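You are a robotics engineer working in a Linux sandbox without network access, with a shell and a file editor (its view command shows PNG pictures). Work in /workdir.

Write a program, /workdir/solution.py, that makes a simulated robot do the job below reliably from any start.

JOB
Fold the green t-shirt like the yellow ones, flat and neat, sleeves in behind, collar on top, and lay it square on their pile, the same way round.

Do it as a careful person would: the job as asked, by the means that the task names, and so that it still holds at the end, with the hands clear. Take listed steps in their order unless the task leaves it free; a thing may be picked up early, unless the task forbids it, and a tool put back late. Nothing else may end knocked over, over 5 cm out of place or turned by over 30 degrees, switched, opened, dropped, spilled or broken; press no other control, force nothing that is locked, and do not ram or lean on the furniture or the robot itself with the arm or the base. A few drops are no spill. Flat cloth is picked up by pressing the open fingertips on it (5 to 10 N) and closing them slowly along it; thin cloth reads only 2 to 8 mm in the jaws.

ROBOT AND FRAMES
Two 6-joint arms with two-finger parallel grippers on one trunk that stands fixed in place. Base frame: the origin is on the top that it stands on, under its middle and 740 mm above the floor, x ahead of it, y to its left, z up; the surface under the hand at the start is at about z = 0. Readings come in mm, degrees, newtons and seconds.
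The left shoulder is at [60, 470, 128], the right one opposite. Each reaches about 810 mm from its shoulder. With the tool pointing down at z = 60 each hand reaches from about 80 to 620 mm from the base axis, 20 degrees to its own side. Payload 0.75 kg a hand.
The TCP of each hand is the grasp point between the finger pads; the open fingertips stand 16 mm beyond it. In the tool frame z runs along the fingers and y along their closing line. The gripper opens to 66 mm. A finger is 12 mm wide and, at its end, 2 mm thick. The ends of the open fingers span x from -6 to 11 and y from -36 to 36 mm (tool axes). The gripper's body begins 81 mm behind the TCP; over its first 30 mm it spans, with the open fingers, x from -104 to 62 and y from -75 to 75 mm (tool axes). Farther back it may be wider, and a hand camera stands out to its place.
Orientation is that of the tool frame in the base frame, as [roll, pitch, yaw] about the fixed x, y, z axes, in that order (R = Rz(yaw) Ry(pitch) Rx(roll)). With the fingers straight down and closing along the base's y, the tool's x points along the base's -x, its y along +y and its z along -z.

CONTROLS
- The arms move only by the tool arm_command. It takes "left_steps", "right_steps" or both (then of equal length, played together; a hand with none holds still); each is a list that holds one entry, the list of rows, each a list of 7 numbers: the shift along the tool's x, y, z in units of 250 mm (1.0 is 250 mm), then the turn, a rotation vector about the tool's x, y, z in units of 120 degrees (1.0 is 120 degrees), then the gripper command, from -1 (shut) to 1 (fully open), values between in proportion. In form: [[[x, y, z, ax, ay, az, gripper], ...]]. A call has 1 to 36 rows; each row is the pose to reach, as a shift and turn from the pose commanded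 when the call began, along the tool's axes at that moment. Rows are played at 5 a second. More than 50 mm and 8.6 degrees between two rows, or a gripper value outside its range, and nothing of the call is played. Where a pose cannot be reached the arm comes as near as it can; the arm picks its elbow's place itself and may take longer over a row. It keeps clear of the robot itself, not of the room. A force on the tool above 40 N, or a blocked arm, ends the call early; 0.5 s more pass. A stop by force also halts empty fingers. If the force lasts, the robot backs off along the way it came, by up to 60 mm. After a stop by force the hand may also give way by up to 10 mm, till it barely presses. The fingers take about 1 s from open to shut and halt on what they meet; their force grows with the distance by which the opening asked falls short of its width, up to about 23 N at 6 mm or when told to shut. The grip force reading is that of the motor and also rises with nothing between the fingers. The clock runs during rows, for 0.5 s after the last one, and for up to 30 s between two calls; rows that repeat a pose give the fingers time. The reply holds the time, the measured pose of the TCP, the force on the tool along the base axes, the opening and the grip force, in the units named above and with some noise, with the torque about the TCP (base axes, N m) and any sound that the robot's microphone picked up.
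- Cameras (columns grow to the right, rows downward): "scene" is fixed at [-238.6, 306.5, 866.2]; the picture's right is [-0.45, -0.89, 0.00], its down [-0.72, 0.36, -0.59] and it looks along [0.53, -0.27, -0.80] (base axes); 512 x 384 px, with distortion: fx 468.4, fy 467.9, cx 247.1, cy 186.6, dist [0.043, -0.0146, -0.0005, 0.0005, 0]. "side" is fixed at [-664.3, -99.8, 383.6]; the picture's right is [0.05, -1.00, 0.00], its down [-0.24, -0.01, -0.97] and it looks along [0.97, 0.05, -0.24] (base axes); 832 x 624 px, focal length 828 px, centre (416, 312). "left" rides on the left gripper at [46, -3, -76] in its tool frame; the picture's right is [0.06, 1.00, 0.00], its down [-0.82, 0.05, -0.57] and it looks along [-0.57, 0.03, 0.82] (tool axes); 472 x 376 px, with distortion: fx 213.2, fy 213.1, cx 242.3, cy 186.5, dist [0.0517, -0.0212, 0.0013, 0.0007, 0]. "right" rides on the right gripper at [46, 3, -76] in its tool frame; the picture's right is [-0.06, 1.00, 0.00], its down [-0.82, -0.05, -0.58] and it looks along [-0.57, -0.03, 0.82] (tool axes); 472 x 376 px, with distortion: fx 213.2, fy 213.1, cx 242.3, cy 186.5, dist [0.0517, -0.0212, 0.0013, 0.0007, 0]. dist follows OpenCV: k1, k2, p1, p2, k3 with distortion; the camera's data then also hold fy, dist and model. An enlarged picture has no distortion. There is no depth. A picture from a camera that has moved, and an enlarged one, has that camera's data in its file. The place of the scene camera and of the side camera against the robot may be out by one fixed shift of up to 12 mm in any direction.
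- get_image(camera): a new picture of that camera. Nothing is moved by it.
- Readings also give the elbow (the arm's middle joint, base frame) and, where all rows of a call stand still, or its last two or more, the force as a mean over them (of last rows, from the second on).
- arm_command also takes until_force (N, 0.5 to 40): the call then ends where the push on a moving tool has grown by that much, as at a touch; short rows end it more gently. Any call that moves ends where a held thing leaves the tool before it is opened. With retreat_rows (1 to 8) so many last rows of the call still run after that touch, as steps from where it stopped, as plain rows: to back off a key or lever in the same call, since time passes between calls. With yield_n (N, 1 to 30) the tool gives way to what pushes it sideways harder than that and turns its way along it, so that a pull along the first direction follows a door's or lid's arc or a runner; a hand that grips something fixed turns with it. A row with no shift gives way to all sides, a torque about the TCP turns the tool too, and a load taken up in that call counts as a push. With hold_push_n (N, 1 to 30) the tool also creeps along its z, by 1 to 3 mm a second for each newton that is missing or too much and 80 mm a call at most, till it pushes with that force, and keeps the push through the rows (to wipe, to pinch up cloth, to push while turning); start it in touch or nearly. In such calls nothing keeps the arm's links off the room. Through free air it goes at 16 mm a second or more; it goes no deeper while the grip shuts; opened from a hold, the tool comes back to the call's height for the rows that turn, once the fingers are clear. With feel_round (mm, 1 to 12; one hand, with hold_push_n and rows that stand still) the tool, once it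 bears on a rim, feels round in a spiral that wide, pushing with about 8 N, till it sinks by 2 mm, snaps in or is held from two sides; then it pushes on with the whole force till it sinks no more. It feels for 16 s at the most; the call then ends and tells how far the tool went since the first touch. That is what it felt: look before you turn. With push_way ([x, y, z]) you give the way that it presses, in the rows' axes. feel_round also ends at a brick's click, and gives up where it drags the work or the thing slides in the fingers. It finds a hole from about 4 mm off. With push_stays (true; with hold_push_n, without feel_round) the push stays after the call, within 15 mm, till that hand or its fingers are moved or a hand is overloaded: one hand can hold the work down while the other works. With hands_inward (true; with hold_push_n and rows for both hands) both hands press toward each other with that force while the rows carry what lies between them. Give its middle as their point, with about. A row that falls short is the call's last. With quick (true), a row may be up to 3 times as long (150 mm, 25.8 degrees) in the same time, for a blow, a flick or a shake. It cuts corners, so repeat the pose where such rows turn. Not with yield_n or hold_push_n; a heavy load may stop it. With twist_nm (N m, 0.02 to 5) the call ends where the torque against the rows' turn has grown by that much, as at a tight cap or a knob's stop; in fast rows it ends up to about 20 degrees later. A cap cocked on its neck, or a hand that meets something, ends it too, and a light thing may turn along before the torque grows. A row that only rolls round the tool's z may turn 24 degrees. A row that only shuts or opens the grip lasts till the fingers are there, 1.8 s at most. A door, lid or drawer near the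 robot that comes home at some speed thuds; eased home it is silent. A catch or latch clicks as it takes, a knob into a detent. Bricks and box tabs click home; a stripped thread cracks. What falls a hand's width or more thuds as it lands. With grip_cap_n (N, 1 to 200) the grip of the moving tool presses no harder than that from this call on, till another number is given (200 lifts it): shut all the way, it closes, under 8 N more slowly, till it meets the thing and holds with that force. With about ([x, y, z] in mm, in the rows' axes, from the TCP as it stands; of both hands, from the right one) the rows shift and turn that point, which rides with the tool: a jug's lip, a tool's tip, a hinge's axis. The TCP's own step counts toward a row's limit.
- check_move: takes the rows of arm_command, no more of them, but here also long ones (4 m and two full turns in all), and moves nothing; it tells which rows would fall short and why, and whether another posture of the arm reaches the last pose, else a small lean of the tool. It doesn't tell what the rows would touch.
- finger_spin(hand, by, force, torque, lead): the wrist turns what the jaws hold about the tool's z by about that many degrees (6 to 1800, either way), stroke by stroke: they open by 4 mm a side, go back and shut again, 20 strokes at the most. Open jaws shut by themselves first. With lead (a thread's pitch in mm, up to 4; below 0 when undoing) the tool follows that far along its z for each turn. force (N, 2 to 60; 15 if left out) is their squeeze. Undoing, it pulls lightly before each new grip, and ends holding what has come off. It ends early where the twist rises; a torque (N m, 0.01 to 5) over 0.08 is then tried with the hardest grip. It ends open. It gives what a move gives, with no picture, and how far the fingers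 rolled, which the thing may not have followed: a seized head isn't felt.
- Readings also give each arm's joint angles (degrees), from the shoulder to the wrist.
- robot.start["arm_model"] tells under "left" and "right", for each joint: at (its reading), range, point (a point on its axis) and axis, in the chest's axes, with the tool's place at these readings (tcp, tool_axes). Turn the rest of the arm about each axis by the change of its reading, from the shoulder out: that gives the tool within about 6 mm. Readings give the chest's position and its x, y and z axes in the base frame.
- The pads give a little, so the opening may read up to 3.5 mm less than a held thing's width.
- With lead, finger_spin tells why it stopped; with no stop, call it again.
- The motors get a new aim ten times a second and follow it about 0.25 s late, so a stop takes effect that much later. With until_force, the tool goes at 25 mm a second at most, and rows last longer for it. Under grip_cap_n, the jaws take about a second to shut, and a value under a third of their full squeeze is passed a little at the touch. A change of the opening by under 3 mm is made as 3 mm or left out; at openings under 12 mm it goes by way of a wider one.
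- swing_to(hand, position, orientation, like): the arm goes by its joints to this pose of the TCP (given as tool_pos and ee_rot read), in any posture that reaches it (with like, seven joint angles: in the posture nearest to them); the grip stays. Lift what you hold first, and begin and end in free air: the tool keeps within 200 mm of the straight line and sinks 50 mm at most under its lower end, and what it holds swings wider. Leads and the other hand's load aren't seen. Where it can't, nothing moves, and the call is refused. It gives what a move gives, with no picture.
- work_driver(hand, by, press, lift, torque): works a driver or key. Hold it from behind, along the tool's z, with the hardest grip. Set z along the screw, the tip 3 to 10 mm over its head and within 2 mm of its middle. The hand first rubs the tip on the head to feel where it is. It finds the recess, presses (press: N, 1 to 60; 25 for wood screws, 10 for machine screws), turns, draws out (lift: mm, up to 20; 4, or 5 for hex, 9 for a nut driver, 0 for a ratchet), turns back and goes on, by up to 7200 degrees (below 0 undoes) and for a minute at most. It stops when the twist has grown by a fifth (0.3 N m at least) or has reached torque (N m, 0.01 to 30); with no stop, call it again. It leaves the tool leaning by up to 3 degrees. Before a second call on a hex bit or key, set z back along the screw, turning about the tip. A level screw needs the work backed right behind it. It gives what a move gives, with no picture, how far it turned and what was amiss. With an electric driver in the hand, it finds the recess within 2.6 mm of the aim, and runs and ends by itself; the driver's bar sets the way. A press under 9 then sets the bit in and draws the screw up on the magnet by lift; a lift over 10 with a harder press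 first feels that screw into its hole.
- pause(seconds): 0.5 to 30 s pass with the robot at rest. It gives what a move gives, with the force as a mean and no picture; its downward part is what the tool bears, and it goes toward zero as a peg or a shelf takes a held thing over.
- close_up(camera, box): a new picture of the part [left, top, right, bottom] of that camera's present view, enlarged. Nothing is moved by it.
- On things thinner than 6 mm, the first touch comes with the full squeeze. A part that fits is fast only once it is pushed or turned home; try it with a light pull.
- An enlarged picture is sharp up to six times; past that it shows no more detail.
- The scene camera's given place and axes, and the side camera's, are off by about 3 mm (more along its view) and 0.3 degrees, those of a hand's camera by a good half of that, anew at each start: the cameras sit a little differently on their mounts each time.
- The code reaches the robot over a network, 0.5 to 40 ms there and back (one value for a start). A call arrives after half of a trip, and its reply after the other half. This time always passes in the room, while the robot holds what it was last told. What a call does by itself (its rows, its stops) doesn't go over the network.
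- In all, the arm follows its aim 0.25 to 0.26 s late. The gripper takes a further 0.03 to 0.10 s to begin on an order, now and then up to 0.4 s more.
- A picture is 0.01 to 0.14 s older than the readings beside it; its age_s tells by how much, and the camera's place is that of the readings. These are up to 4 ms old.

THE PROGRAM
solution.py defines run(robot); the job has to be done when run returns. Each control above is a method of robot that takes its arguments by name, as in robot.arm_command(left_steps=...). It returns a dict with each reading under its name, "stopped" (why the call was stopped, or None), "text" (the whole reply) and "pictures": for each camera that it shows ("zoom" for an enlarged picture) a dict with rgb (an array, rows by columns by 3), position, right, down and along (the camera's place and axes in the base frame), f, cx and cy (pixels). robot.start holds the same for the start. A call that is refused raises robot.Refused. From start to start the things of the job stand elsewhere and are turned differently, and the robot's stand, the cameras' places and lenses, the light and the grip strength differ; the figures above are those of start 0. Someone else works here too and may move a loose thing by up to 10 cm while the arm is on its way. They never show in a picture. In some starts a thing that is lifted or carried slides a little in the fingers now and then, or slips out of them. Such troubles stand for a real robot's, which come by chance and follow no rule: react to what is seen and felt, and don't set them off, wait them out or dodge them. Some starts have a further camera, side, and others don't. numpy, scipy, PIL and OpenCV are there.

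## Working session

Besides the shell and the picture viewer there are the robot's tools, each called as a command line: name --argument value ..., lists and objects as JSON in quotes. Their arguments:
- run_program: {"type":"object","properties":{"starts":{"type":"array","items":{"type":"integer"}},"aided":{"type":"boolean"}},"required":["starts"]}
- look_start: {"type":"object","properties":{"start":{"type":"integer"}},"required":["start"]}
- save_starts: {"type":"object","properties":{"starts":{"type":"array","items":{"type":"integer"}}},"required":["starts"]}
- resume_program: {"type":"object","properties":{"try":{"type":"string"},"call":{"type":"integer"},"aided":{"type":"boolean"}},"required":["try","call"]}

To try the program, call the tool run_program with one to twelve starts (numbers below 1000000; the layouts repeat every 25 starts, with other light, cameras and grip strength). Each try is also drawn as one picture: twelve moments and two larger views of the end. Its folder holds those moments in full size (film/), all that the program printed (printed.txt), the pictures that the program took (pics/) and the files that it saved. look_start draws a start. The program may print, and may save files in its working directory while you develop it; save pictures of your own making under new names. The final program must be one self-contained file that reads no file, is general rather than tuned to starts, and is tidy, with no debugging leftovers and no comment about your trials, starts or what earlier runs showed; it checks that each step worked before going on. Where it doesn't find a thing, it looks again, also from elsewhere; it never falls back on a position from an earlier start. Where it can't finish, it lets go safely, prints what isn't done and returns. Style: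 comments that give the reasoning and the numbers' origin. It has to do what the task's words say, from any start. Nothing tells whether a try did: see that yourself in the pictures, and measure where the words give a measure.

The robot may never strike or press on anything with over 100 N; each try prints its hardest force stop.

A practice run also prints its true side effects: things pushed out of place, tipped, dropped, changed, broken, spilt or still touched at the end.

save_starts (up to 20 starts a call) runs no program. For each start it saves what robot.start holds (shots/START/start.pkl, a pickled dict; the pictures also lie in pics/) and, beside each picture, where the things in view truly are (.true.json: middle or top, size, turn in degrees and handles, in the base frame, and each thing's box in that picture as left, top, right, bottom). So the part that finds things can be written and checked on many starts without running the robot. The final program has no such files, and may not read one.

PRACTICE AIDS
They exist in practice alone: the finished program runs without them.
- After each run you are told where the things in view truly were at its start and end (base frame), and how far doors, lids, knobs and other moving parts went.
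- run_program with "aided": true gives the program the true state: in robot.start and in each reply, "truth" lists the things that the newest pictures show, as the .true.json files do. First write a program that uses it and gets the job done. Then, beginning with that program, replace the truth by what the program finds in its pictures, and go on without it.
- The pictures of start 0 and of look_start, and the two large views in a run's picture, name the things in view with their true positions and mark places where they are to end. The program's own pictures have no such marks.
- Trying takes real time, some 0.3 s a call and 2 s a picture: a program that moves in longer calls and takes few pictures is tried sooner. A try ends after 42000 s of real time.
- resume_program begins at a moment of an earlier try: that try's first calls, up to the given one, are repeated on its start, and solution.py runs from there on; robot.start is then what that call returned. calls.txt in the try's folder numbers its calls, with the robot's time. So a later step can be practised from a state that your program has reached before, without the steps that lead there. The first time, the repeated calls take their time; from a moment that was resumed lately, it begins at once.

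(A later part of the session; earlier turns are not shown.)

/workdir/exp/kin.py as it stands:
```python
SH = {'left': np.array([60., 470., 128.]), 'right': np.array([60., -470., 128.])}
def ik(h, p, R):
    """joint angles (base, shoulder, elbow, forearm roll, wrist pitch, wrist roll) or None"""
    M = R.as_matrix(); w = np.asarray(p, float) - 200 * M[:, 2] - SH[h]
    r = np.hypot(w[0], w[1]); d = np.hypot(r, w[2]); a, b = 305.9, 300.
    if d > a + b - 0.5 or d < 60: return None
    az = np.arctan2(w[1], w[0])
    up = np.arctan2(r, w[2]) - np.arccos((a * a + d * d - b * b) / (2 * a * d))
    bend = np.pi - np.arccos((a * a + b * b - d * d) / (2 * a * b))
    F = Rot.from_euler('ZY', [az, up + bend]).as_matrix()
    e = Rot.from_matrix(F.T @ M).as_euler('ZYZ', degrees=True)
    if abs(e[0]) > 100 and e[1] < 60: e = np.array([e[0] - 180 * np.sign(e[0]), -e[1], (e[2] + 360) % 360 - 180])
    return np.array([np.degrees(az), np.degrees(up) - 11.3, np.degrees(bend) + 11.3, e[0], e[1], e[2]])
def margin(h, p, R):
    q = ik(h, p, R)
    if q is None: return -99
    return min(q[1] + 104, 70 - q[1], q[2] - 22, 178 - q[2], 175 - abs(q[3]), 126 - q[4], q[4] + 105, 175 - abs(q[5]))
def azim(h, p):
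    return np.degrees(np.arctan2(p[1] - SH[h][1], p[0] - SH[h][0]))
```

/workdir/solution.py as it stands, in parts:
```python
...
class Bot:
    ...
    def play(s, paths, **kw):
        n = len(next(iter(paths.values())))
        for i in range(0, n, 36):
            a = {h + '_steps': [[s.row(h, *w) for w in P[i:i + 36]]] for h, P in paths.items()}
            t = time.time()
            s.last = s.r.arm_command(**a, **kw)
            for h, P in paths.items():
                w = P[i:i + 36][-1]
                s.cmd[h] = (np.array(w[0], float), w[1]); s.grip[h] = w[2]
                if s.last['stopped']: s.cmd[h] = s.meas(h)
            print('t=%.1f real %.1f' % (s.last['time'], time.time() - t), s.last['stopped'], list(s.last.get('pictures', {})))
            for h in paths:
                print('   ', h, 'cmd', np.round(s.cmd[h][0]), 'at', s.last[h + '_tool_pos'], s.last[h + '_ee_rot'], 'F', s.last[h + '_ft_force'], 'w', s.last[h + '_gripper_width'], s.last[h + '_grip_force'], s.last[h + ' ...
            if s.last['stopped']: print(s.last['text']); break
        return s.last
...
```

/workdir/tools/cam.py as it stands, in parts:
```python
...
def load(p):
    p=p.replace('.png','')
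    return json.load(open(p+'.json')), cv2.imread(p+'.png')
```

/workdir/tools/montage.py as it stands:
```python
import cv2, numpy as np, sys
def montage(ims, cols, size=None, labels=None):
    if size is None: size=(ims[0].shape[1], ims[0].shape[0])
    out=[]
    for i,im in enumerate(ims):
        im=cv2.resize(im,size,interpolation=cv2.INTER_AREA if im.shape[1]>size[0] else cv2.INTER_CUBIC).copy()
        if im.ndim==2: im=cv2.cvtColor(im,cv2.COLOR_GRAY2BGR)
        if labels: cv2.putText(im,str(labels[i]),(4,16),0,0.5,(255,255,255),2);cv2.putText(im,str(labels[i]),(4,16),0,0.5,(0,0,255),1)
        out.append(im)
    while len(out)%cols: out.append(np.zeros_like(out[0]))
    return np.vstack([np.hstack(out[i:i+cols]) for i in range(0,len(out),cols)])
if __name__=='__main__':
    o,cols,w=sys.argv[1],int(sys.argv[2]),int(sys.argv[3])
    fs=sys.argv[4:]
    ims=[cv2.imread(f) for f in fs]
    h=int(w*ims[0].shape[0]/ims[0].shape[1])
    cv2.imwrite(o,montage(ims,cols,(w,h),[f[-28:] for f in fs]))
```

View /workdir/view/a.png

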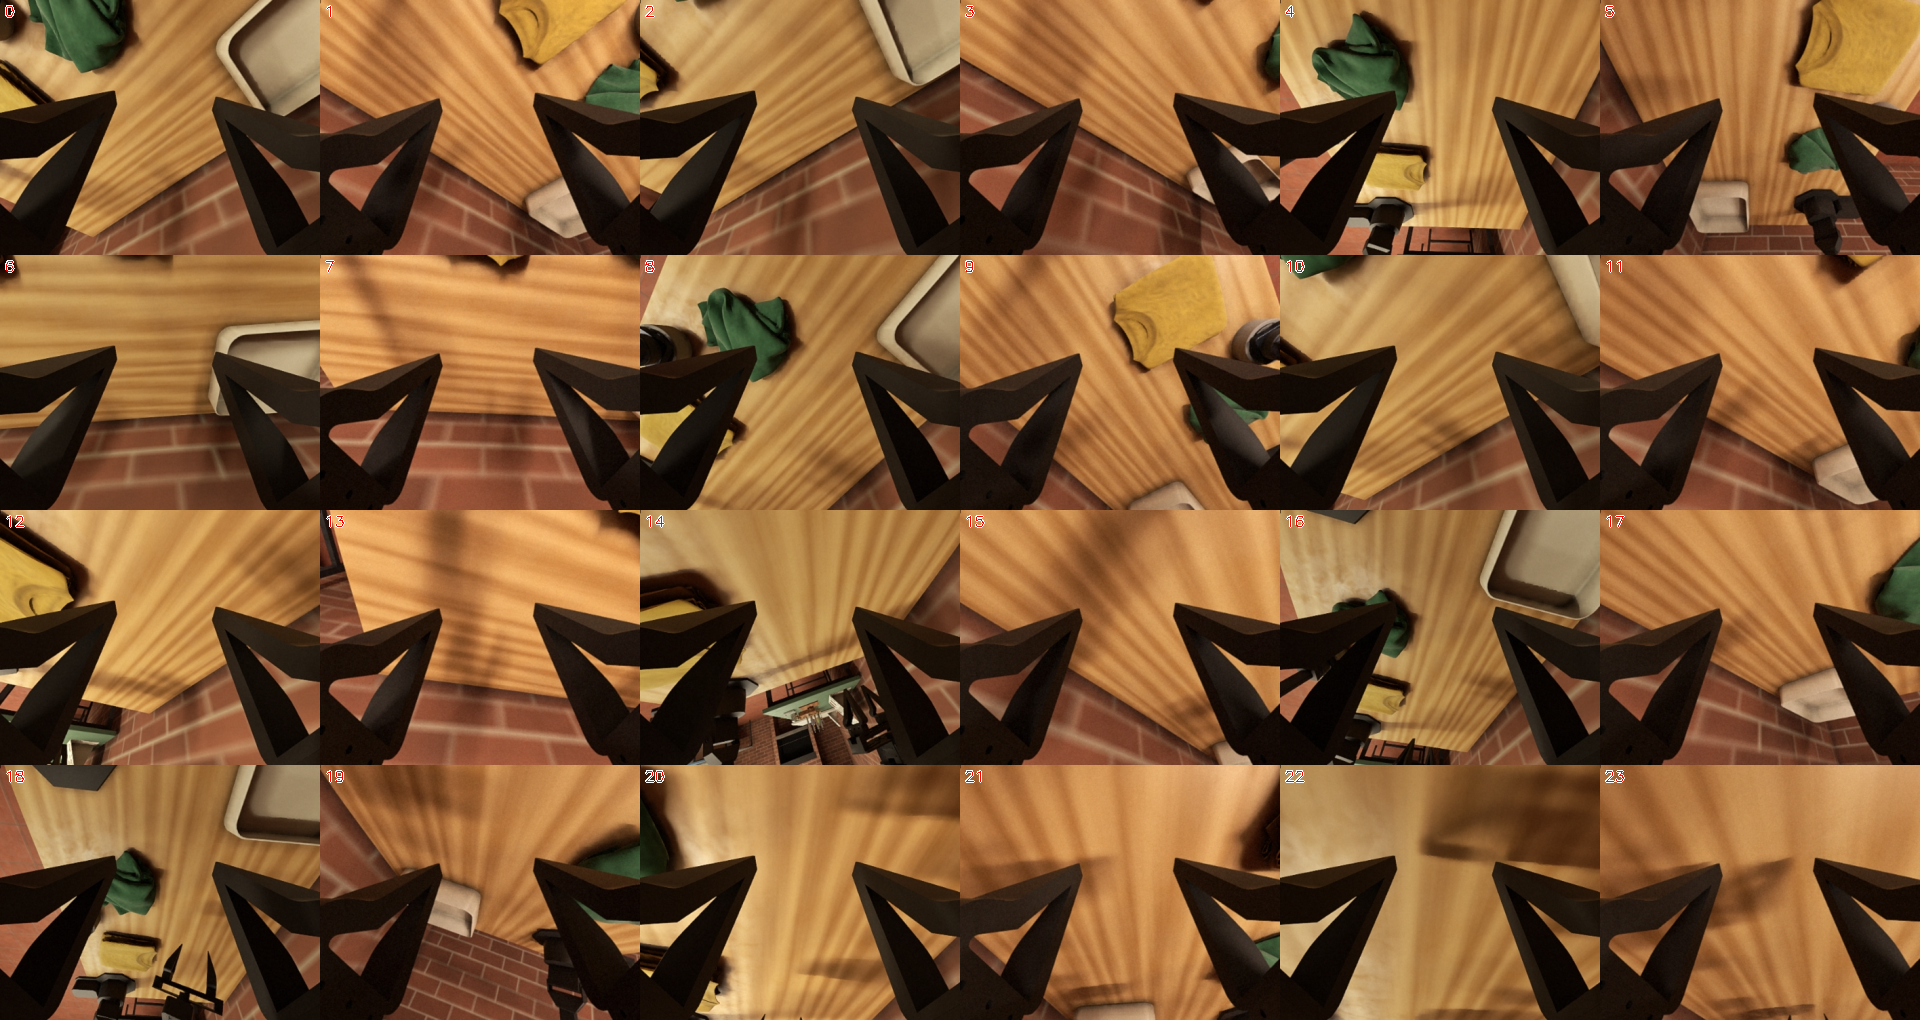

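```bash
cd /workdir; python3 - <<'E'
import json,pickle
L={}
for i in range(25):
    s=pickle.load(open(f'shots/{i}/start.pkl','rb'))
    for c in s['pictures']:
        for t in json.load(open(f'shots/{i}/pics/000_{c}.true.json'))['things']:
            if 'green' in t['name']: key=tuple(int(v) for v in t['centre'][:2])
            if 'basket' in t['name']: bk=tuple(int(v) for v in t['centre'][:2])
    L[key]=(i,bk)
open('exp/layouts.py','w').write('LAYOUTS = '+repr(L)+'\n')
E
cat > exp/base1.py <<'E'
import numpy as np, cv2, time, json, pickle, os
from scipy.spatial.transform import Rotation as Rot
np.set_printoptions(precision=1, suppress=True, linewidth=200)
LOG = open('log.txt', 'w')
def log(*a):
    print(*a, file=LOG, flush=True)
HANDS = ('left', 'right')
def down(yaw=0.0):
    return Rot.from_euler('z', yaw, degrees=True) * Rot.from_euler('xyz', [180, 0, 180], degrees=True)
def orient(h, p, yaw, tilt):
    a = np.radians(azim(h, p))
    return Rot.from_rotvec(np.radians(tilt) * np.array([np.sin(a), -np.cos(a), 0])) * down(yaw)
def least_tilt(h, p, yaw, start=0):
    for t in np.arange(start, 112, 2.):
        if margin(h, p, orient(h, p, yaw, t)) > 3: return t
    log('UNREACHABLE', h, p, yaw); return 90
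def near_yaw(h, p, yaw):
    a = azim(h, p)
    return a + (yaw - a + 90) % 180 - 90

class Bot:
    def __init__(s, robot):
        s.r = robot; s.last = robot.start; s.truth = robot.start.get('truth'); s.shots = []
        s.cmd = {h: s.meas(h) for h in HANDS}
        s.w = {h: 66. if s.last[h + '_gripper_width'] > 15 else 0. for h in HANDS}
        s.yaw = {h: 0. for h in HANDS}; s.tilt = {h: 0. for h in HANDS}
    def meas(s, h):
        return np.array(s.last[h + '_tool_pos'], float), Rot.from_euler('xyz', s.last[h + '_ee_rot'], degrees=True)
    def row(s, h, p, R, w):
        p0, R0 = s.cmd[h]
        return list(R0.inv().apply(p - p0) / 250) + list(np.degrees((R0.inv() * R).as_rotvec()) / 120) + [float(np.clip(w / 33 - 1, -1, 1))]
    def play(s, paths, **kw):
        n = len(next(iter(paths.values())))
        for i in range(0, n, 36):
            a = {h + '_steps': [[s.row(h, *w) for w in P[i:i + 36]]] for h, P in paths.items()}
            t = time.time(); t0 = s.last['time']
            s.last = s.r.arm_command(**a, **kw)
            for h, P in paths.items():
                w = P[i:i + 36][-1]
                s.cmd[h] = (np.array(w[0], float), w[1]); s.w[h] = w[2]
                if s.last['stopped']: s.cmd[h] = s.meas(h)
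            log('t=%.1f rows %d dt %.1f real %.0f' % (s.last['time'], len(P[i:i+36]), s.last['time'] - t0, time.time() - t), s.last['stopped'] or '')
            for h in paths:
                log('   ', h[0], 'cmd', np.round(s.cmd[h][0]), 'at', s.last[h + '_tool_pos'], 'F', s.last[h + '_ft_force'], 'w', s.last[h + '_gripper_width'], s.last[h + '_grip_force'], 'tilt %.0f yaw %.0f' % (s.tilt[h], s.yaw[h]))
            if s.last['stopped']: log(s.last['text'][:300]); break
        return s.last
    def path(s, legs, **kw):
        """legs: dicts with left/right = dict(p, yaw, tilt, w), step, n"""
        hs = [h for h in HANDS if any(h in l for l in legs)]
        st = {h: (s.cmd[h][0], s.yaw[h], s.tilt[h], s.w[h]) for h in hs}
        paths = {h: [] for h in hs}
        for l in legs:
            en = {}
            for h in hs:
                t = l.get(h, {}); p0, y0, t0, w0 = st[h]
                p = np.array(t.get('p', p0), float); yaw = t.get('yaw', y0)
                tilt = least_tilt(h, p, yaw, t.get('tilt', 0)) if ('p' in t or 'tilt' in t) else t0
                en[h] = (p, yaw, tilt, t.get('w', w0))
            N = max([l.get('n', 1)] + [int(np.ceil(np.linalg.norm(en[h][0] - st[h][0]) / l.get('step', 45))) for h in hs])
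            while True:
                seg = {}; ok = True
                for h in hs:
                    prev = paths[h][-1][1] if paths[h] else s.cmd[h][1]; seg[h] = []
                    for k in range(1, N + 1):
                        p, yaw, tilt, w = [a + (b - a) * k / N for a, b in zip(st[h], en[h])]
                        R = orient(h, p, yaw, tilt)
                        ok &= np.degrees((prev.inv() * R).magnitude()) < 8.4 or N > 40; prev = R
                        seg[h].append((p, R, w))
                if ok: break
                N += 1
            for h in hs: paths[h] += seg[h]
            st = en
        for h in hs: s.yaw[h], s.tilt[h] = st[h][1], st[h][2]
        return s.play(paths, **kw)
    def go(s, **l):
        return s.path([l])
    def look(s, tag, cams=('scene', 'side')):
        tr = None
        for c in cams:
            if c not in s.r.start['pictures'] and c == 'side': continue
            r = s.r.get_image(camera=c)
            for t in r.get('truth') or []:
                if 'green' in t['name']: s.g = tr = t
            s.shots.append((tag, c, r['pictures'][c], {k: v for k, v in s.last.items() if k not in ('pictures', 'text', 'truth')}, r.get('truth')))
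        pickle.dump(s.shots, open('shots.pkl', 'wb'))
        log('LOOK', tag, tr and (np.array(tr['own_corners']).astype(int).tolist(), tr['neck'], tr['lies_open'], tr['top_z']))
    def pinch(s, T, w=66, zc=8, rows=3):
        s.path([{h: dict(p=[*p[:2], 70], yaw=near_yaw(h, p, y), w=w) for h, (p, y) in T.items()},
                dict(step=20, **{h: dict(p=[*p[:2], 25]) for h, (p, y) in T.items()}),
                dict(step=9, **{h: dict(p=[*p[:2], zc]) for h, (p, y) in T.items()})])
        s.look('pressed', list(T))
        s.go(n=rows, **{h: dict(w=0) for h in T})
        s.look('closed', list(T))
    def survey(s, tag):
        s.go(left=dict(p=[330, 150, 330], yaw=-60, w=66), right=dict(p=[380, -230, 330], yaw=60, w=66))
        s.look(tag, ('scene', 'side', 'left', 'right'))
E
cat exp/base1.py exp/kin.py exp/layouts.py > solution.py; cat >> solution.py <<'E'
def unit(v): return np.array(v, float) / np.linalg.norm(v)
def ang(v): return np.degrees(np.arctan2(v[1], v[0]))
def stretch(b, mid, d0, d1, tol=14):
    base = None
    for d in np.arange(d0, d1, 20):
        b.go(left=dict(p=mid + [0, d / 2, 0], yaw=-90), right=dict(p=mid - [0, d / 2, 0], yaw=90))
        lag = d - (b.meas('left')[0][1] - b.meas('right')[0][1])
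        log('stretch', d, 'lag %.1f' % lag)
        base = lag if base is None else min(base, lag)
        if lag > base + tol: break
    return d - lag - 5
VAR = {21: ('hem', 66, 8, 3), 0: ('sleeve', 66, 8, 1), 12: ('direct', 66, 8, 3), 5: ('hem', 44, 8, 3), 8: ('sleeve', 44, 8, 1), 15: ('direct', 44, 8, 3),
       14: ('hem', 44, 11, 2), 22: ('sleeve', 66, 11, 2), 23: ('direct', 44, 5, 2), 9: ('hem', 30, 8, 2), 18: ('sleeve', 30, 8, 2), 19: ('direct', 66, 5, 5)}
def run(robot):
    b = Bot(robot)
    g = b.g = [t for t in b.truth if 'green' in t['name']][0]
    n, bk = LAYOUTS[tuple(int(v) for v in g['centre'][:2])]
    mode, w, zc, rows = VAR[n]; log(n, VAR[n]); pk = dict(w=w, zc=zc, rows=rows)
    far = bk[0] + 170; by = bk[1] - 155
    tip = np.array(g['own_corners'][3]); d = unit((np.array(g['centre']) - tip)[:2])
    p = tip[:2] + 18 * d
    b.go(left=dict(p=[*p, 180], yaw=near_yaw('left', p, ang(d))), right=dict(p=[380, -330, 250], yaw=50))
    b.pinch({'left': (p, ang(d))}, **pk)
    b.path([dict(left=dict(p=[p[0] + 60, p[1], 200])), dict(left=dict(p=[370, 0, 600], yaw=-57, tilt=100)), dict(n=3, left={})])
    b.look('hang', ('scene', 'side', 'right'))
    C = np.array(b.g['own_corners']); D = np.linalg.norm(C - C[3], axis=1); log('hang dists', D)
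    k = 2 if mode == 'direct' else int(np.argmax(D[:2]))
    low = min(C[:, 2])
    b.path([dict(left=dict(p=[380, 0, 600 - max(low, 0)], tilt=90)), dict(left=dict(p=[380, 270, 330], yaw=-45, tilt=30), right=dict(p=[380, -60, 180], yaw=90))])
    b.look('tail', ('scene', 'side', 'right'))
    C = np.array(b.g['own_corners']); p = C[k, :2] + [0, 18]
    b.pinch({'right': (p, 90)}, **pk)
    mid = np.array([330, by - 90 - D[k] / 2, 400])
    b.path([dict(right=dict(p=[*p, 120])), dict(left=dict(p=mid + [0, D[k] / 2 - 70, 0], yaw=-90), right=dict(p=mid - [0, D[k] / 2 - 70, 0], yaw=90))])
    d = stretch(b, mid, D[k] - 100, D[k] + 60)
    b.look('stretched', ('scene', 'side', 'left', 'right'))
    def both(x, z, d, yc, **k): return dict(left=dict(p=[x, yc + d / 2, z], **k), right=dict(p=[x, yc - d / 2, z], **k))
    b.path([both(200, 400, d, mid[1]), dict(step=35, **both(far - 110, 30, d, mid[1]))])
    b.path([dict(left=dict(w=50), right=dict(w=50)), both(far - 110, 150, d + 20, mid[1])])
    b.survey('laid1')
    if mode == 'direct': return
    C = np.array(b.g['own_corners']); pair = C[:2] if mode == 'hem' else C[2:]
    if pair[0, 1] < pair[1, 1]: pair = pair[::-1]
    T = {}
    for h, c in zip(HANDS, pair):
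        u = unit((np.array(b.g['centre']) - c)[:2]); T[h] = (c[:2] + 18 * u, ang(u))
    if np.linalg.norm(pair[0] - pair[1]) < 200: log('too close'); return
    b.go(**{h: dict(p=[*p, 150], yaw=near_yaw(h, p, y)) for h, (p, y) in T.items()})
    b.pinch(T, **pk)
    d0 = 240 if mode == 'hem' else D[2] - 100
    mid = np.array([330, 30 if mode == 'hem' else by - 90 - D[2] / 2, 480])
    b.path([{h: dict(p=[*p, 130]) for h, (p, y) in T.items()}, dict(left=dict(p=mid + [0, d0 / 2, 0], yaw=-90), right=dict(p=mid - [0, d0 / 2, 0], yaw=90))])
    d = stretch(b, mid, d0, d0 + 180)
    b.look('stretched2', ('scene', 'side', 'left', 'right'))
    if mode == 'hem':
        b.path([both(far - 130, 460, d, 30), dict(step=35, **both(130, 30, d, 70))])
        b.path([dict(left=dict(w=50), right=dict(w=50)), both(130, 150, d + 20, 70)])
    else:
        b.path([both(160, 460, d, mid[1]), dict(step=35, **both(far - 110, 30, d, mid[1]))])
        b.path([dict(left=dict(w=50), right=dict(w=50)), both(far - 110, 150, d + 20, mid[1])])
    b.survey('laid2')
E
cat > tools/dry.py <<'E'
"""Dry run: ideal arms, frozen pictures and truth. Catches coding errors, row limits and reach problems."""
import sys, os, pickle, json, numpy as np, importlib.util
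from scipy.spatial.transform import Rotation as Rot
class Refused(Exception): pass
class Fake:
    Refused=Refused
    def __init__(s,n):
        s.start=pickle.load(open(f'/workdir/shots/{n}/start.pkl','rb')); th={}
        for c in s.start['pictures']:
            for t in json.load(open(f'/workdir/shots/{n}/pics/000_{c}.true.json'))['things']: th[t['name']]=t
        s.start['truth']=list(th.values()); s.now=dict(s.start); s.rows=0
    def arm_command(s,**k):
        s.now=dict(s.now); n=0
        for h in('left','right'):
            if h+'_steps' not in k: continue
            rows=np.array(k[h+'_steps'][0]); assert 1<=len(rows)<=36; n=len(rows)
            p0=np.array(s.now[h+'_tool_pos']);R0=Rot.from_euler('xyz',s.now[h+'_ee_rot'],degrees=True); pp,RR=p0,R0; q=3 if k.get('quick') else 1
            for r in rows:
                p=p0+R0.apply(r[:3]*250);R=R0*Rot.from_rotvec(np.radians(r[3:6]*120))
                assert np.linalg.norm(p-pp)<=50*q and np.degrees((RR.inv()*R).magnitude())<=8.6*q and abs(r[6])<=1,(h,p,pp)
                if M.margin(h,p,R)<0: print('  short',h,p.round(),M.ik(h,p,R))
                pp,RR=p,R
            s.now[h+'_tool_pos']=list(p);s.now[h+'_ee_rot']=list(R.as_euler('xyz',degrees=True)); s.now[h+'_gripper_width']=max(4,(r[6]+1)*33)
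        s.now['time']+=n*0.2+0.5
        return s.now
    def get_image(s,camera): return s.start
os.makedirs('/tmp/dry',exist_ok=True); os.chdir('/tmp/dry')
sp=importlib.util.spec_from_file_location('sol','/workdir/solution.py');M=importlib.util.module_from_spec(sp);sp.loader.exec_module(M)
for n in sys.argv[1:]:
    f=Fake(int(n)); M.run(f); print(n,'ok',round(f.now['time']))
E
sed -i 's/if np.linalg.norm(pair\[0\] - pair\[1\]) < 200:/if np.linalg.norm(pair[0] - pair[1]) < 20:/' solution.py; python3 tools/dry.py 21 25 12 5 8 15 14 22 23 9 18 19 2>&1 | tail -30; grep UNR /tmp/dry/log.txt | head; sed -i 's/if np.linalg.norm(pair\[0\] - pair\[1\]) < 20:/if np.linalg.norm(pair[0] - pair[1]) < 180:/' solution.py
```

```text
21 ok 59
25 ok 59
12 ok 36
5 ok 59
8 ok 60
15 ok 35
14 ok 59
22 ok 60
23 ok 35
9 ok 56
18 ok 60
  short right [277. 289.  70.] [ 74.   72.3  35.7  -0.  -17.9 -16. ]
  short right [277. 289.  55.] [ 74.   74.5  34.1  -0.  -18.6 -16. ]
  short right [277. 289.  40.] [ 74.   76.9  32.1   0.  -19.  -16. ]
  short right [277. 289.  25.] [ 74.   79.6  29.4  -0.  -19.1 -16. ]
  short right [277. 289.  18.] [ 74.   81.   27.9  -0.  -18.9 -16. ]
  short right [277. 289.  12.] [ 74.   82.5  26.2  -0.  -18.7 -16. ]
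  short right [277. 289.   5.] [ 74.   84.1  24.1  -0.  -18.3 -16. ]
  short right [277. 289.   5.] [ 74.   84.1  24.1  -0.  -18.3 -16. ]
  short right [277. 289.   5.] [ 74.   84.1  24.1  -0.  -18.3 -16. ]
  short right [277. 289.   5.] [ 74.   84.1  24.1  -0.  -18.3 -16. ]
  short right [277. 289.   5.] [ 74.   84.1  24.1  -0.  -18.3 -16. ]
  short right [277. 289.   5.] [ 74.   84.1  24.1  -0.  -18.3 -16. ]
  short right [277. 289.  43.] [ 74.   73.8  34.1  -0.  -12.6 -16. ]
19 ok 38
UNREACHABLE right [277. 289.  70.] 90.0
UNREACHABLE right [277. 289.  25.] 90.0
UNREACHABLE right [277. 289.   5.] 90.0
```

run_program --starts '[21,25,12,5,8,15,14,22,23,9,18,19]' --aided true

```text
start 21: the program ran to its end; ended at 34 s after 34 calls; force stops 0; side effects: none; picture: runs/006_start21/film.png
truly, at the start (base frame, mm): green t-shirt middle [83.0, 192.0, 22.0], its own corners (two of the hem, then the upper outer ends) [[116.0, 147.0, 3.0], [76.0, 195.0, 2.0], [137.0, 236.0, 1.0], [-21.0, 125.0, 2.0]], the middle of its top edge [39.0, 230.0, 2.0], 22% lying open; shallow washing basket middle [450.0, 470.0, 35.0], turned -90.0 degrees; folded yellow t-shirt middle [116.0, -195.0, 31.0], turned -88.0 degrees; folded yellow t-shirt middle [114.0, -191.0, 10.0], turned -91.0 degrees
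truly, at the end (base frame, mm): green t-shirt middle [291.0, 273.0, 30.0], its own corners (two of the hem, then the upper outer ends) [[282.0, 310.0, 6.0], [237.0, 335.0, 2.0], [215.0, 316.0, 1.0], [325.0, 160.0, 6.0]], the middle of its top edge [288.0, 296.0, 10.0], 19% lying open; folded yellow t-shirt middle [116.0, -195.0, 31.0], turned -88.0 degrees; folded yellow t-shirt middle [114.0, -191.0, 10.0], turned -91.0 degrees

start 25: the program ran to its end; ended at 32 s after 32 calls; force stops 0; side effects: none; picture: runs/006_start25/film.png
truly, at the start (base frame, mm): green t-shirt middle [41.0, 243.0, 22.0], its own corners (two of the hem, then the upper outer ends) [[71.0, 196.0, 3.0], [35.0, 246.0, 2.0], [98.0, 284.0, 1.0], [-67.0, 184.0, 2.0]], the middle of its top edge [0.0, 284.0, 2.0], 22% lying open; shallow washing basket middle [400.0, 520.0, 35.0], turned -90.0 degrees; folded yellow t-shirt middle [108.0, -197.0, 31.0], turned -91.0 degrees; folded yellow t-shirt middle [106.0, -195.0, 10.0], turned -94.0 degrees
truly, at the end (base frame, mm): green t-shirt middle [444.0, -116.0, 30.0], its own corners (two of the hem, then the upper outer ends) [[485.0, -108.0, 1.0], [469.0, -40.0, 1.0], [424.0, -83.0, 1.0], [476.0, -215.0, 13.0]], the middle of its top edge [470.0, -115.0, 1.0], 18% lying open

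start 12: the program ran to its end; ended at 30 s after 32 calls; force stops 0; side effects: none; picture: runs/006_start12/film.png
truly, at the start (base frame, mm): green t-shirt middle [195.0, 180.0, 22.0], its own corners (two of the hem, then the upper outer ends) [[223.0, 132.0, 3.0], [189.0, 183.0, 2.0], [253.0, 219.0, 1.0], [85.0, 124.0, 2.0]], the middle of its top edge [155.0, 222.0, 2.0], 22% lying open; shallow washing basket middle [500.0, 470.0, 35.0], turned -90.0 degrees; folded yellow t-shirt middle [179.0, -202.0, 31.0], turned -105.0 degrees; folded yellow t-shirt middle [177.0, -199.0, 10.0], turned -108.0 degrees
truly, at the end (base frame, mm): green t-shirt middle [251.0, -7.0, 26.0], its own corners (two of the hem, then the upper outer ends) [[246.0, 69.0, 4.0], [239.0, 61.0, 1.0], [248.0, 5.0, 1.0], [259.0, -124.0, 17.0]], the middle of its top edge [296.0, -38.0, 8.0], 21% lying open

start 5: the program ran to its end; ended at 45 s after 37 calls; force stops 0; side effects: none; picture: runs/006_start5/film.png
truly, at the start (base frame, mm): green t-shirt middle [165.0, 165.0, 22.0], its own corners (two of the hem, then the upper outer ends) [[184.0, 112.0, 3.0], [160.0, 169.0, 2.0], [230.0, 191.0, 1.0], [47.0, 132.0, 2.0]], the middle of its top edge [135.0, 214.0, 2.0], 22% lying open; shallow washing basket middle [450.0, 420.0, 35.0], turned -90.0 degrees; folded yellow t-shirt middle [78.0, -233.0, 31.0], turned -68.0 degrees; folded yellow t-shirt middle [75.0, -231.0, 10.0], turned -70.0 degrees
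truly, at the end (base frame, mm): green t-shirt middle [308.0, 149.0, 27.0], its own corners (two of the hem, then the upper outer ends) [[368.0, 169.0, 5.0], [353.0, 159.0, 2.0], [344.0, 48.0, 2.0], [464.0, 167.0, 2.0]], the middle of its top edge [276.0, 134.0, 45.0], 20% lying open; folded yellow t-shirt middle [78.0, -233.0, 31.0], turned -68.0 degrees; folded yellow t-shirt middle [75.0, -231.0, 10.0], turned -70.0 degrees

start 8: the program ran to its end; ended at 34 s after 35 calls; force stops 0; side effects: none; picture: runs/006_start8/film.png
truly, at the start (base frame, mm): green t-shirt middle [147.0, 140.0, 22.0], its own corners (two of the hem, then the upper outer ends) [[150.0, 84.0, 3.0], [143.0, 146.0, 2.0], [217.0, 147.0, 1.0], [24.0, 141.0, 2.0]], the middle of its top edge [131.0, 195.0, 2.0], 22% lying open; shallow washing basket middle [500.0, 470.0, 35.0], turned -90.0 degrees; folded yellow t-shirt middle [144.0, -177.0, 31.0], turned -99.0 degrees; folded yellow t-shirt middle [143.0, -179.0, 10.0], turned -102.0 degrees
truly, at the end (base frame, mm): green t-shirt middle [368.0, 250.0, 30.0], its own corners (two of the hem, then the upper outer ends) [[342.0, 306.0, 34.0], [275.0, 311.0, 2.0], [331.0, 273.0, 2.0], [410.0, 286.0, 1.0]], the middle of its top edge [312.0, 237.0, 7.0], 18% lying open; folded yellow t-shirt middle [144.0, -177.0, 31.0], turned -99.0 degrees; folded yellow t-shirt middle [143.0, -179.0, 10.0], turned -102.0 degrees

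start 15: the program ran to its end; ended at 48 s after 37 calls; force stops 0; side effects: none; picture: runs/006_start15/film.png
truly, at the start (base frame, mm): green t-shirt middle [143.0, 202.0, 22.0], its own corners (two of the hem, then the upper outer ends) [[184.0, 165.0, 3.0], [136.0, 203.0, 2.0], [186.0, 257.0, 1.0], [55.0, 115.0, 2.0]], the middle of its top edge [92.0, 229.0, 2.0], 21% lying open; shallow washing basket middle [500.0, 470.0, 35.0], turned -90.0 degrees; folded yellow t-shirt middle [101.0, -222.0, 31.0], turned -91.0 degrees; folded yellow t-shirt middle [99.0, -220.0, 10.0], turned -94.0 degrees
truly, at the end (base frame, mm): green t-shirt middle [351.0, 266.0, 20.0], its own corners (two of the hem, then the upper outer ends) [[302.0, 264.0, 23.0], [311.0, 322.0, 9.0], [354.0, 183.0, 9.0], [561.0, 227.0, 5.0]], the middle of its top edge [333.0, 190.0, 7.0], 28% lying open; folded yellow t-shirt middle [101.0, -222.0, 31.0], turned -91.0 degrees; folded yellow t-shirt middle [99.0, -220.0, 10.0], turned -94.0 degrees

start 14: the program ran to its end; ended at 37 s after 35 calls; force stops 0; side effects: none; picture: runs/006_start14/film.png
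truly, at the start (base frame, mm): green t-shirt middle [124.0, 218.0, 22.0], its own corners (two of the hem, then the upper outer ends) [[154.0, 171.0, 3.0], [118.0, 221.0, 2.0], [181.0, 259.0, 1.0], [16.0, 159.0, 2.0]], the middle of its top edge [83.0, 259.0, 2.0], 22% lying open; shallow washing basket middle [500.0, 470.0, 35.0], turned -90.0 degrees; folded yellow t-shirt middle [205.0, -200.0, 31.0], turned -90.0 degrees; folded yellow t-shirt middle [204.0, -198.0, 10.0], turned -93.0 degrees
truly, at the end (base frame, mm): green t-shirt middle [373.0, 277.0, 40.0], its own corners (two of the hem, then the upper outer ends) [[345.0, 318.0, 2.0], [270.0, 353.0, 2.0], [321.0, 241.0, 1.0], [432.0, 309.0, 1.0]], the middle of its top edge [341.0, 226.0, 2.0], 19% lying open; folded yellow t-shirt middle [205.0, -200.0, 31.0], turned -90.0 degrees; folded yellow t-shirt middle [204.0, -198.0, 10.0], turned -93.0 degrees

start 22: the program ran to its end; ended at 74 s after 59 calls; force stops 0; side effects: none; picture: runs/006_start22/film.png
truly, at the start (base frame, mm): green t-shirt middle [197.0, 183.0, 22.0], its own corners (two of the hem, then the upper outer ends) [[212.0, 129.0, 3.0], [192.0, 188.0, 2.0], [264.0, 205.0, 1.0], [77.0, 160.0, 2.0]], the middle of its top edge [171.0, 234.0, 2.0], 22% lying open; shallow washing basket middle [500.0, 470.0, 35.0], turned -90.0 degrees; folded yellow t-shirt middle [204.0, -217.0, 31.0], turned -66.0 degrees; folded yellow t-shirt middle [201.0, -216.0, 10.0], turned -68.0 degrees
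truly, at the end (base frame, mm): green t-shirt middle [357.0, -194.0, 36.0], its own corners (two of the hem, then the upper outer ends) [[295.0, -189.0, 43.0], [333.0, -219.0, 6.0], [580.0, -266.0, 20.0], [160.0, -179.0, 43.0]], the middle of its top edge [369.0, -271.0, 33.0], 35% lying open; folded yellow t-shirt middle [197.0, -221.0, 31.0], turned -66.0 degrees; folded yellow t-shirt middle [201.0, -216.0, 10.0], turned -68.0 degrees

start 23: the program ran to its end; ended at 38 s after 37 calls; force stops 0; side effects: none; picture: runs/006_start23/film.png
truly, at the start (base frame, mm): green t-shirt middle [124.0, 139.0, 22.0], its own corners (two of the hem, then the upper outer ends) [[145.0, 88.0, 3.0], [119.0, 144.0, 2.0], [188.0, 169.0, 1.0], [8.0, 100.0, 2.0]], the middle of its top edge [91.0, 187.0, 2.0], 22% lying open; shallow washing basket middle [400.0, 420.0, 35.0], turned -90.0 degrees; folded yellow t-shirt middle [106.0, -224.0, 31.0], turned -107.0 degrees; folded yellow t-shirt middle [105.0, -219.0, 10.0], turned -110.0 degrees
truly, at the end (base frame, mm): green t-shirt middle [287.0, 215.0, 29.0], its own corners (two of the hem, then the upper outer ends) [[303.0, 272.0, 60.0], [224.0, 306.0, 17.0], [161.0, 204.0, 3.0], [346.0, 264.0, 1.0]], the middle of its top edge [253.0, 227.0, 1.0], 20% lying open; folded yellow t-shirt middle [106.0, -224.0, 31.0], turned -107.0 degrees; folded yellow t-shirt middle [105.0, -219.0, 10.0], turned -110.0 degrees

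start 9: the program ran to its end; ended at 33 s after 33 calls; force stops 1, the hardest at 41 N; side effects: none; picture: runs/006_start9/film.png
truly, at the start (base frame, mm): green t-shirt middle [164.0, 206.0, 22.0], its own corners (two of the hem, then the upper outer ends) [[165.0, 150.0, 3.0], [160.0, 212.0, 2.0], [234.0, 211.0, 1.0], [41.0, 211.0, 2.0]], the middle of its top edge [150.0, 262.0, 2.0], 22% lying open; shallow washing basket middle [450.0, 520.0, 35.0], turned -90.0 degrees; folded yellow t-shirt middle [166.0, -239.0, 31.0], turned -94.0 degrees; folded yellow t-shirt middle [164.0, -239.0, 10.0], turned -97.0 degrees
truly, at the end (base frame, mm): green t-shirt middle [459.0, -128.0, 33.0], its own corners (two of the hem, then the upper outer ends) [[524.0, -176.0, 5.0], [486.0, -153.0, 2.0], [494.0, -46.0, 1.0], [429.0, -229.0, 1.0]], the middle of its top edge [483.0, -175.0, 2.0], 18% lying open

start 18: the program crashed; ended at 31 s after 30 calls; force stops 2, the hardest at 42 N; side effects: school tee is still touched; picture: runs/006_start18/film.png
truly, at the start (base frame, mm): green t-shirt middle [205.0, 216.0, 22.0], its own corners (two of the hem, then the upper outer ends) [[233.0, 168.0, 3.0], [199.0, 219.0, 2.0], [263.0, 255.0, 1.0], [95.0, 161.0, 2.0]], the middle of its top edge [165.0, 258.0, 2.0], 22% lying open; shallow washing basket middle [500.0, 470.0, 35.0], turned -90.0 degrees; folded yellow t-shirt middle [206.0, -258.0, 31.0], turned -96.0 degrees; folded yellow t-shirt middle [204.0, -260.0, 10.0], turned -99.0 degrees
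truly, at the end (base frame, mm): green t-shirt middle [359.0, 278.0, 43.0], its own corners (two of the hem, then the upper outer ends) [[345.0, 311.0, 26.0], [265.0, 310.0, 2.0], [279.0, 234.0, 12.0], [389.0, 282.0, 1.0]], the middle of its top edge [339.0, 266.0, 3.0], 15% lying open; shallow washing basket middle [500.0, 470.0, 35.0], turned -90.0 degrees
Traceback (most recent call last):
  File "solution.py", line 155, in run
    b.path([dict(left=dict(w=50), right=dict(w=50)), both(far - 110, 150, d + 20, mid[1])])
    ~~~~~~^^^^^^^^^^^^^^^^^^^^^^^^^^^^^^^^^^^^^^^^^^^^^^^^^^^^^^^^^^^^^^^^^^^^^^^^^^^^^^^^^
  File "solution.py", line 74, in path
    return s.play(paths, **kw)
           ~~~~~~^^^^^^^^^^^^^
  File "solution.py", line 37, in play
    s.last = s.r.arm_command(**a, **kw)
             ~~~~~~~~~~~~~~~^^^^^^^^^^^
Refused: row 1 steps farther than a row can; nothing moved

start 19: the program ran to its end; ended at 40 s after 33 calls; force stops 0; side effects: none; picture: runs/006_start19/film.png
truly, at the start (base frame, mm): green t-shirt middle [215.0, 237.0, 22.0], its own corners (two of the hem, then the upper outer ends) [[239.0, 187.0, 3.0], [209.0, 241.0, 2.0], [277.0, 271.0, 1.0], [101.0, 191.0, 2.0]], the middle of its top edge [179.0, 282.0, 2.0], 22% lying open; shallow washing basket middle [500.0, 520.0, 35.0], turned -90.0 degrees; folded yellow t-shirt middle [217.0, -245.0, 31.0], turned -87.0 degrees; folded yellow t-shirt middle [217.0, -241.0, 10.0], turned -90.0 degrees
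truly, at the end (base frame, mm): green t-shirt middle [362.0, 247.0, 24.0], its own corners (two of the hem, then the upper outer ends) [[350.0, 268.0, 5.0], [347.0, 341.0, 2.0], [239.0, 309.0, 1.0], [413.0, 116.0, 3.0]], the middle of its top edge [291.0, 292.0, 2.0], 24% lying open; folded yellow t-shirt middle [217.0, -241.0, 10.0], turned -90.0 degrees; folded yellow t-shirt middle [217.0, -245.0, 31.0], turned -87.0 degrees
```

```bash
cd /workdir; ls runs; cat runs/006_start21/log.txt | cut -c1-170
```

```text
002_start1
004_start1
005_start0
005_start1
005_start19
005_start2
005_start5
005_start8
006_start12
006_start14
006_start15
006_start18
006_start19
006_start21
006_start22
006_start23
006_start25
006_start5
006_start8
006_start9
21 ('hem', 66, 8, 3)
t=4.2 rows 18 dt 4.2 real 11 
    l cmd [ -6. 135. 180.] at [-1.6, 138.1, 173.8] F [2.1, 7.0, -2.4] w 65.9 0.1 tilt 0 yaw -147
    r cmd [ 380. -330.  250.] at [378.2, -331.6, 250.5] F [-6.2, -2.6, -4.3] w 65.9 0.0 tilt 0 yaw 50
t=6.3 rows 8 dt 2.1 real 55 
    l cmd [ -6. 135.   8.] at [-3.7, 129.7, 19.2] F [0.2, 2.9, 24.8] w 65.3 0.1 tilt 0 yaw -147
LOOK pressed ([[116, 147, 2], [76, 194, 2], [137, 236, 1], [-21, 122, 3]], [39.0, 229.0, 2.0], 0.22, 63.0)
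t=9.6 rows 3 dt 3.3 real 275 
    l cmd [ -6. 135.   8.] at [-3.2, 126.5, 19.0] F [0.9, -5.3, 23.7] w 10.9 31.1 tilt 0 yaw -147
LOOK closed ([[114, 146, 1], [76, 194, 2], [137, 236, 1], [-23, 127, 5]], [37.0, 225.0, 2.0], 0.21, 62.0)
t=15.2 rows 25 dt 5.6 real 369 
    l cmd [370.   0. 600.] at [366.9, -7.0, 593.3] F [-4.0, 8.1, -8.8] w 9.9 28.1 tilt 100 yaw -57
LOOK hang ([[387, 19, 419], [360, 18, 335], [401, -70, 273], [376, -13, 614]], [457.0, -62.0, 384.0], 0.11, 622.0)
hang dists [197.9 281.2 346.6   0. ]
t=19.1 rows 15 dt 3.9 real 166 
    l cmd [380. 270. 330.] at [377.6, 268.1, 326.3] F [-2.8, 1.7, -5.9] w 9.9 27.3 tilt 30 yaw -45
    r cmd [380. -60. 180.] at [382.0, -63.5, 178.1] F [-8.3, -9.3, -4.0] w 65.9 0.1 tilt 0 yaw 90
LOOK tail ([[330, 362, 198], [293, 377, 115], [348, 295, 1], [388, 249, 323]], [361.0, 310.0, 99.0], 0.11, 333.0)
UNREACHABLE right [293. 395.  70.] 90.0
UNREACHABLE right [293. 395.  25.] 90.0
UNREACHABLE right [293. 395.   8.] 90.0
t=21.6 rows 16 dt 2.5 real 99 
    r cmd [293. 395.   8.] at [320.0, 268.4, 88.9] F [0.2, 0.0, 0.9] w 65.9 0.1 tilt 90 yaw 90
LOOK pressed ([[327, 349, 193], [285, 362, 111], [345, 295, 1], [389, 250, 324]], [358.0, 313.0, 101.0], 0.1, 334.0)
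t=23.6 rows 3 dt 2.0 real 78 
    r cmd [293. 395.   8.] at [318.3, 269.4, 85.4] F [-0.4, -0.6, 0.2] w 1.6 33.2 tilt 90 yaw 90
LOOK closed ([[328, 350, 194], [284, 367, 113], [345, 295, 1], [389, 250, 324]], [359.0, 311.0, 100.0], 0.11, 334.0)
UNREACHABLE right [293. 395. 120.] 90.0
t=24.3 rows 14 dt 0.7 real 27 
    l cmd [330. 155. 400.] at [378.0, 270.0, 328.3] F [-2.8, 1.6, -4.0] w 9.9 27.8 tilt 12 yaw -90
    r cmd [330.  14. 400.] at [318.5, 269.4, 87.5] F [-2.7, -7.5, -0.2] w 1.6 33.3 tilt 40 yaw 90
t=25.0 rows 1 dt 0.7 real 24 
    l cmd [330. 175. 400.] at [371.4, 278.7, 317.0] F [5.1, -3.5, 0.6] w 9.9 27.8 tilt 10 yaw -90
    r cmd [330.  -6. 400.] at [317.8, 253.3, 70.2] F [5.7, 14.3, 0.2] w 1.6 32.9 tilt 38 yaw 90
stretch 181.1725448901439 lag 155.8
t=25.7 rows 1 dt 0.7 real 26 
    l cmd [330. 185. 400.] at [363.4, 286.4, 313.2] F [5.0, -2.7, 3.6] w 9.9 27.6 tilt 10 yaw -90
    r cmd [330. -16. 400.] at [317.3, 241.2, 52.9] F [1.6, 6.4, -2.2] w 1.6 33.0 tilt 36 yaw 90
stretch 201.1725448901439 lag 156.0
t=26.5 rows 1 dt 0.8 real 28 
    l cmd [330. 195. 400.] at [357.7, 293.6, 312.0] F [4.6, -3.8, 2.3] w 9.9 28.7 tilt 8 yaw -90
    r cmd [330. -26. 400.] at [318.3, 233.6, 51.3] F [4.7, 15.5, -1.4] w 1.6 32.8 tilt 34 yaw 90
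stretch 221.1725448901439 lag 161.2
t=27.2 rows 1 dt 0.7 real 26 
    l cmd [330. 205. 400.] at [350.4, 301.3, 307.1] F [4.8, -3.5, 3.4] w 9.9 28.4 tilt 8 yaw -90
    r cmd [330. -36. 400.] at [319.0, 223.8, 48.3] F [6.0, 14.9, -0.2] w 1.6 33.1 tilt 32 yaw 90
stretch 241.1725448901439 lag 163.7
t=27.9 rows 1 dt 0.7 real 23 
    l cmd [330. 215. 400.] at [345.1, 307.2, 304.1] F [5.3, -4.3, 1.4] w 9.9 27.6 tilt 6 yaw -90
    r cmd [330. -46. 400.] at [319.7, 216.3, 47.0] F [5.2, 13.2, -0.7] w 1.6 33.1 tilt 30 yaw 90
stretch 261.1725448901439 lag 170.3
LOOK stretched ([[302, 378, 165], [258, 386, 77], [339, 292, 1], [355, 287, 300]], [334.0, 314.0, 79.0], 0.13, 311.0)
t=29.6 rows 18 dt 1.7 real 48 
    l cmd [510. 127.  30.] at [321.9, 170.7, 316.6] F [-2.0, 0.6, 0.8] w 9.9 27.4 tilt 0 yaw -90
    r cmd [510.  41.  30.] at [205.9, 294.6, 89.8] F [-0.8, -11.7, 3.3] w 1.6 32.9 tilt 26 yaw 90
t=31.7 rows 4 dt 2.1 real 49 
    l cmd [510. 137. 150.] at [283.7, 204.8, 408.5] F [0.0, 1.0, -4.7] w 49.9 0.0 tilt 2 yaw -90
    r cmd [510.  31. 150.] at [214.4, 212.0, 139.9] F [1.5, 9.4, -1.5] w 49.6 0.0 tilt 32 yaw 90
t=33.4 rows 8 dt 1.7 real 13 
    l cmd [330. 150. 330.] at [179.5, 176.1, 496.4] F [-0.8, 7.7, -12.6] w 58.2 0.1 tilt 0 yaw -60
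    r cmd [ 380. -230.  330.] at [163.2, 6.2, 137.6] F [1.4, 7.6, -1.0] w 59.5 0.0 tilt 0 yaw 60
LOOK laid1 ([[282, 310, 6], [237, 335, 2], [215, 316, 1], [325, 160, 6]], [288.0, 296.0, 10.0], 0.19, 104.0)
too close
```

```bash
cd /workdir; for s in 21 25 12 5 8 15 14 22 23 9 18 19; do f=runs/006_start$s/log.txt; echo "$(head -1 $f) | $(sed -n 6p $f | cut -c30-90) | $(sed -n 8p $f) $(sed -n 9p $f | grep -o 'w [0-9.]* [0-9.]*') | $(sed -n 11p $f) | $(grep 'hang d' $f)"; done
cat > tools/shots.py <<'E'
import sys,pickle,cv2,glob; sys.path.insert(0,'/workdir/tools')
from montage import montage
def get(run,s): return pickle.load(open(f'/workdir/runs/{run}_start{s}/shots.pkl','rb'))
if __name__=='__main__':
    run,starts,sel,cols,w=sys.argv[1],sys.argv[2].split(','),sys.argv[3].split(','),int(sys.argv[4]),int(sys.argv[5])
    ims=[];lab=[]
    for s in starts:
        S=get(run,s)
        for q in sel:
            tag,cam=q.split(':')[:2]; k=int((q.split(':')+[0])[2])
            m=[x for x in S if x[0]==tag and x[1]==cam]
            if len(m)>k: ims.append(m[k][2]['rgb'][...,::-1]); lab.append(f'{s} {q}')
    cv2.imwrite('/workdir/view/a.png',montage(ims,cols,(w,int(w*.77)),lab))
E
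python3 tools/shots.py 006 21,22,15,9 pressed:left,closed:left,hang:scene,hang:right,tail:scene 5 390
```

```text
21 ('hem', 66, 8, 3) |  [-3.7, 129.7, 19.2] F [0.2, 2.9, 24.8] w 65.3 0.1 tilt 0 yaw | t=9.6 rows 3 dt 3.3 real 275  w 10.9 31.1 | t=15.2 rows 25 dt 5.6 real 369  | hang dists [197.9 281.2 346.6   0. ]
0 ('sleeve', 66, 8, 1) |  [-50.2, 188.5, 20.4] F [1.0, 5.5, 27.8] w 65.4 0.1 tilt 0 ya | t=8.7 rows 1 dt 2.1 real 184  w 11.3 33.2 | t=14.3 rows 25 dt 5.6 real 449  | hang dists [187.7 279.4 354.3   0. ]
12 ('direct', 66, 8, 3) |  [104.1, 128.7, 21.0] F [-0.9, 3.7, 23.9] w 65.9 0.1 tilt 0 y | t=9.9 rows 3 dt 3.3 real 284  w 10.4 29.8 | t=15.5 rows 25 dt 5.6 real 380  | hang dists [194.2 283.2 356.2   0. ]
5 ('hem', 44, 8, 3) |  [65.9, 133.3, 18.9] F [-1.6, 3.1, 25.2] w 43.8 1.5 tilt 0 ya | t=13.3 rows 3 dt 6.5 real 302  w 6.7 10.9 | t=19.1 rows 26 dt 5.8 real 326  | hang dists [214.9 368.2 419.1   0. ]
8 ('sleeve', 44, 8, 1) |  [43.8, 137.2, 20.4] F [-0.6, 4.3, 29.1] w 44.2 0.2 tilt 0 ya | t=8.9 rows 1 dt 1.7 real 168  w 8.3 22.9 | t=14.9 rows 27 dt 6.0 real 398  | hang dists [100.5 161.  189.9   0. ]
15 ('direct', 44, 8, 3) |  [71.1, 123.4, 16.7] F [0.7, 0.9, 16.1] w 43.9 0.1 tilt 0 yaw | t=12.8 rows 3 dt 6.7 real 423  w 4.8 5.1 | t=18.2 rows 24 dt 5.4 real 262  | hang dists [356.1 510.6 485.7   0. ]
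14 ('hem', 44, 11, 2) |  [33.4, 164.0, 21.5] F [-0.5, 5.2, 38.0] w 43.7 0.3 tilt 0 ya | t=8.6 rows 2 dt 2.0 real 230  w 9.4 25.2 | t=14.2 rows 25 dt 5.6 real 390  | hang dists [ 52.7 133.4 193.7   0. ]
22 ('sleeve', 66, 11, 2) |  [97.7, 160.8, 19.7] F [-1.3, 3.4, 20.9] w 66.0 0.0 tilt 0 ya | t=13.8 rows 2 dt 6.6 real 442  w 4.9 5.2 | t=19.6 rows 26 dt 5.8 real 219  | hang dists [358.4 510.8 490.9   0. ]
23 ('direct', 44, 5, 2) |  [27.2, 101.3, 16.8] F [0.0, 2.9, 22.1] w 43.6 0.1 tilt 0 yaw | t=8.8 rows 2 dt 1.8 real 148  w 7.3 27.7 | t=14.6 rows 26 dt 5.8 real 413  | hang dists [140.8 191.8 212.3   0. ]
9 ('hem', 30, 8, 2) |  [61.8, 204.7, 19.7] F [0.3, 1.2, 5.2] w 29.2 0.3 tilt 0 yaw  | left_tool_pos: [61.8, 204.7, 19.7]  | left_ft_torque: [-0.07, -0.02, 0.03] | hang dists [ 51.6 173.9 267.9   0. ]
18 ('sleeve', 30, 8, 2) |  [114.1, 165.0, 22.7] F [-1.0, 0.4, 7.2] w 29.4 0.6 tilt 0 ya | left_tool_pos: [114.1, 165.0, 22.7]  | left_ft_torque: [0.04, -0.04, 0.0] | hang dists [100.4 120.5 186.1   0. ]
19 ('direct', 66, 5, 5) |  [121.7, 191.1, 18.5] F [-0.6, 4.7, 28.6] w 64.9 0.0 tilt 0 y | t=9.2 rows 5 dt 2.4 real 213  w 11.7 27.1 | t=14.7 rows 25 dt 5.5 real 405  | hang dists [188.2 279.1 353.9   0. ]
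```

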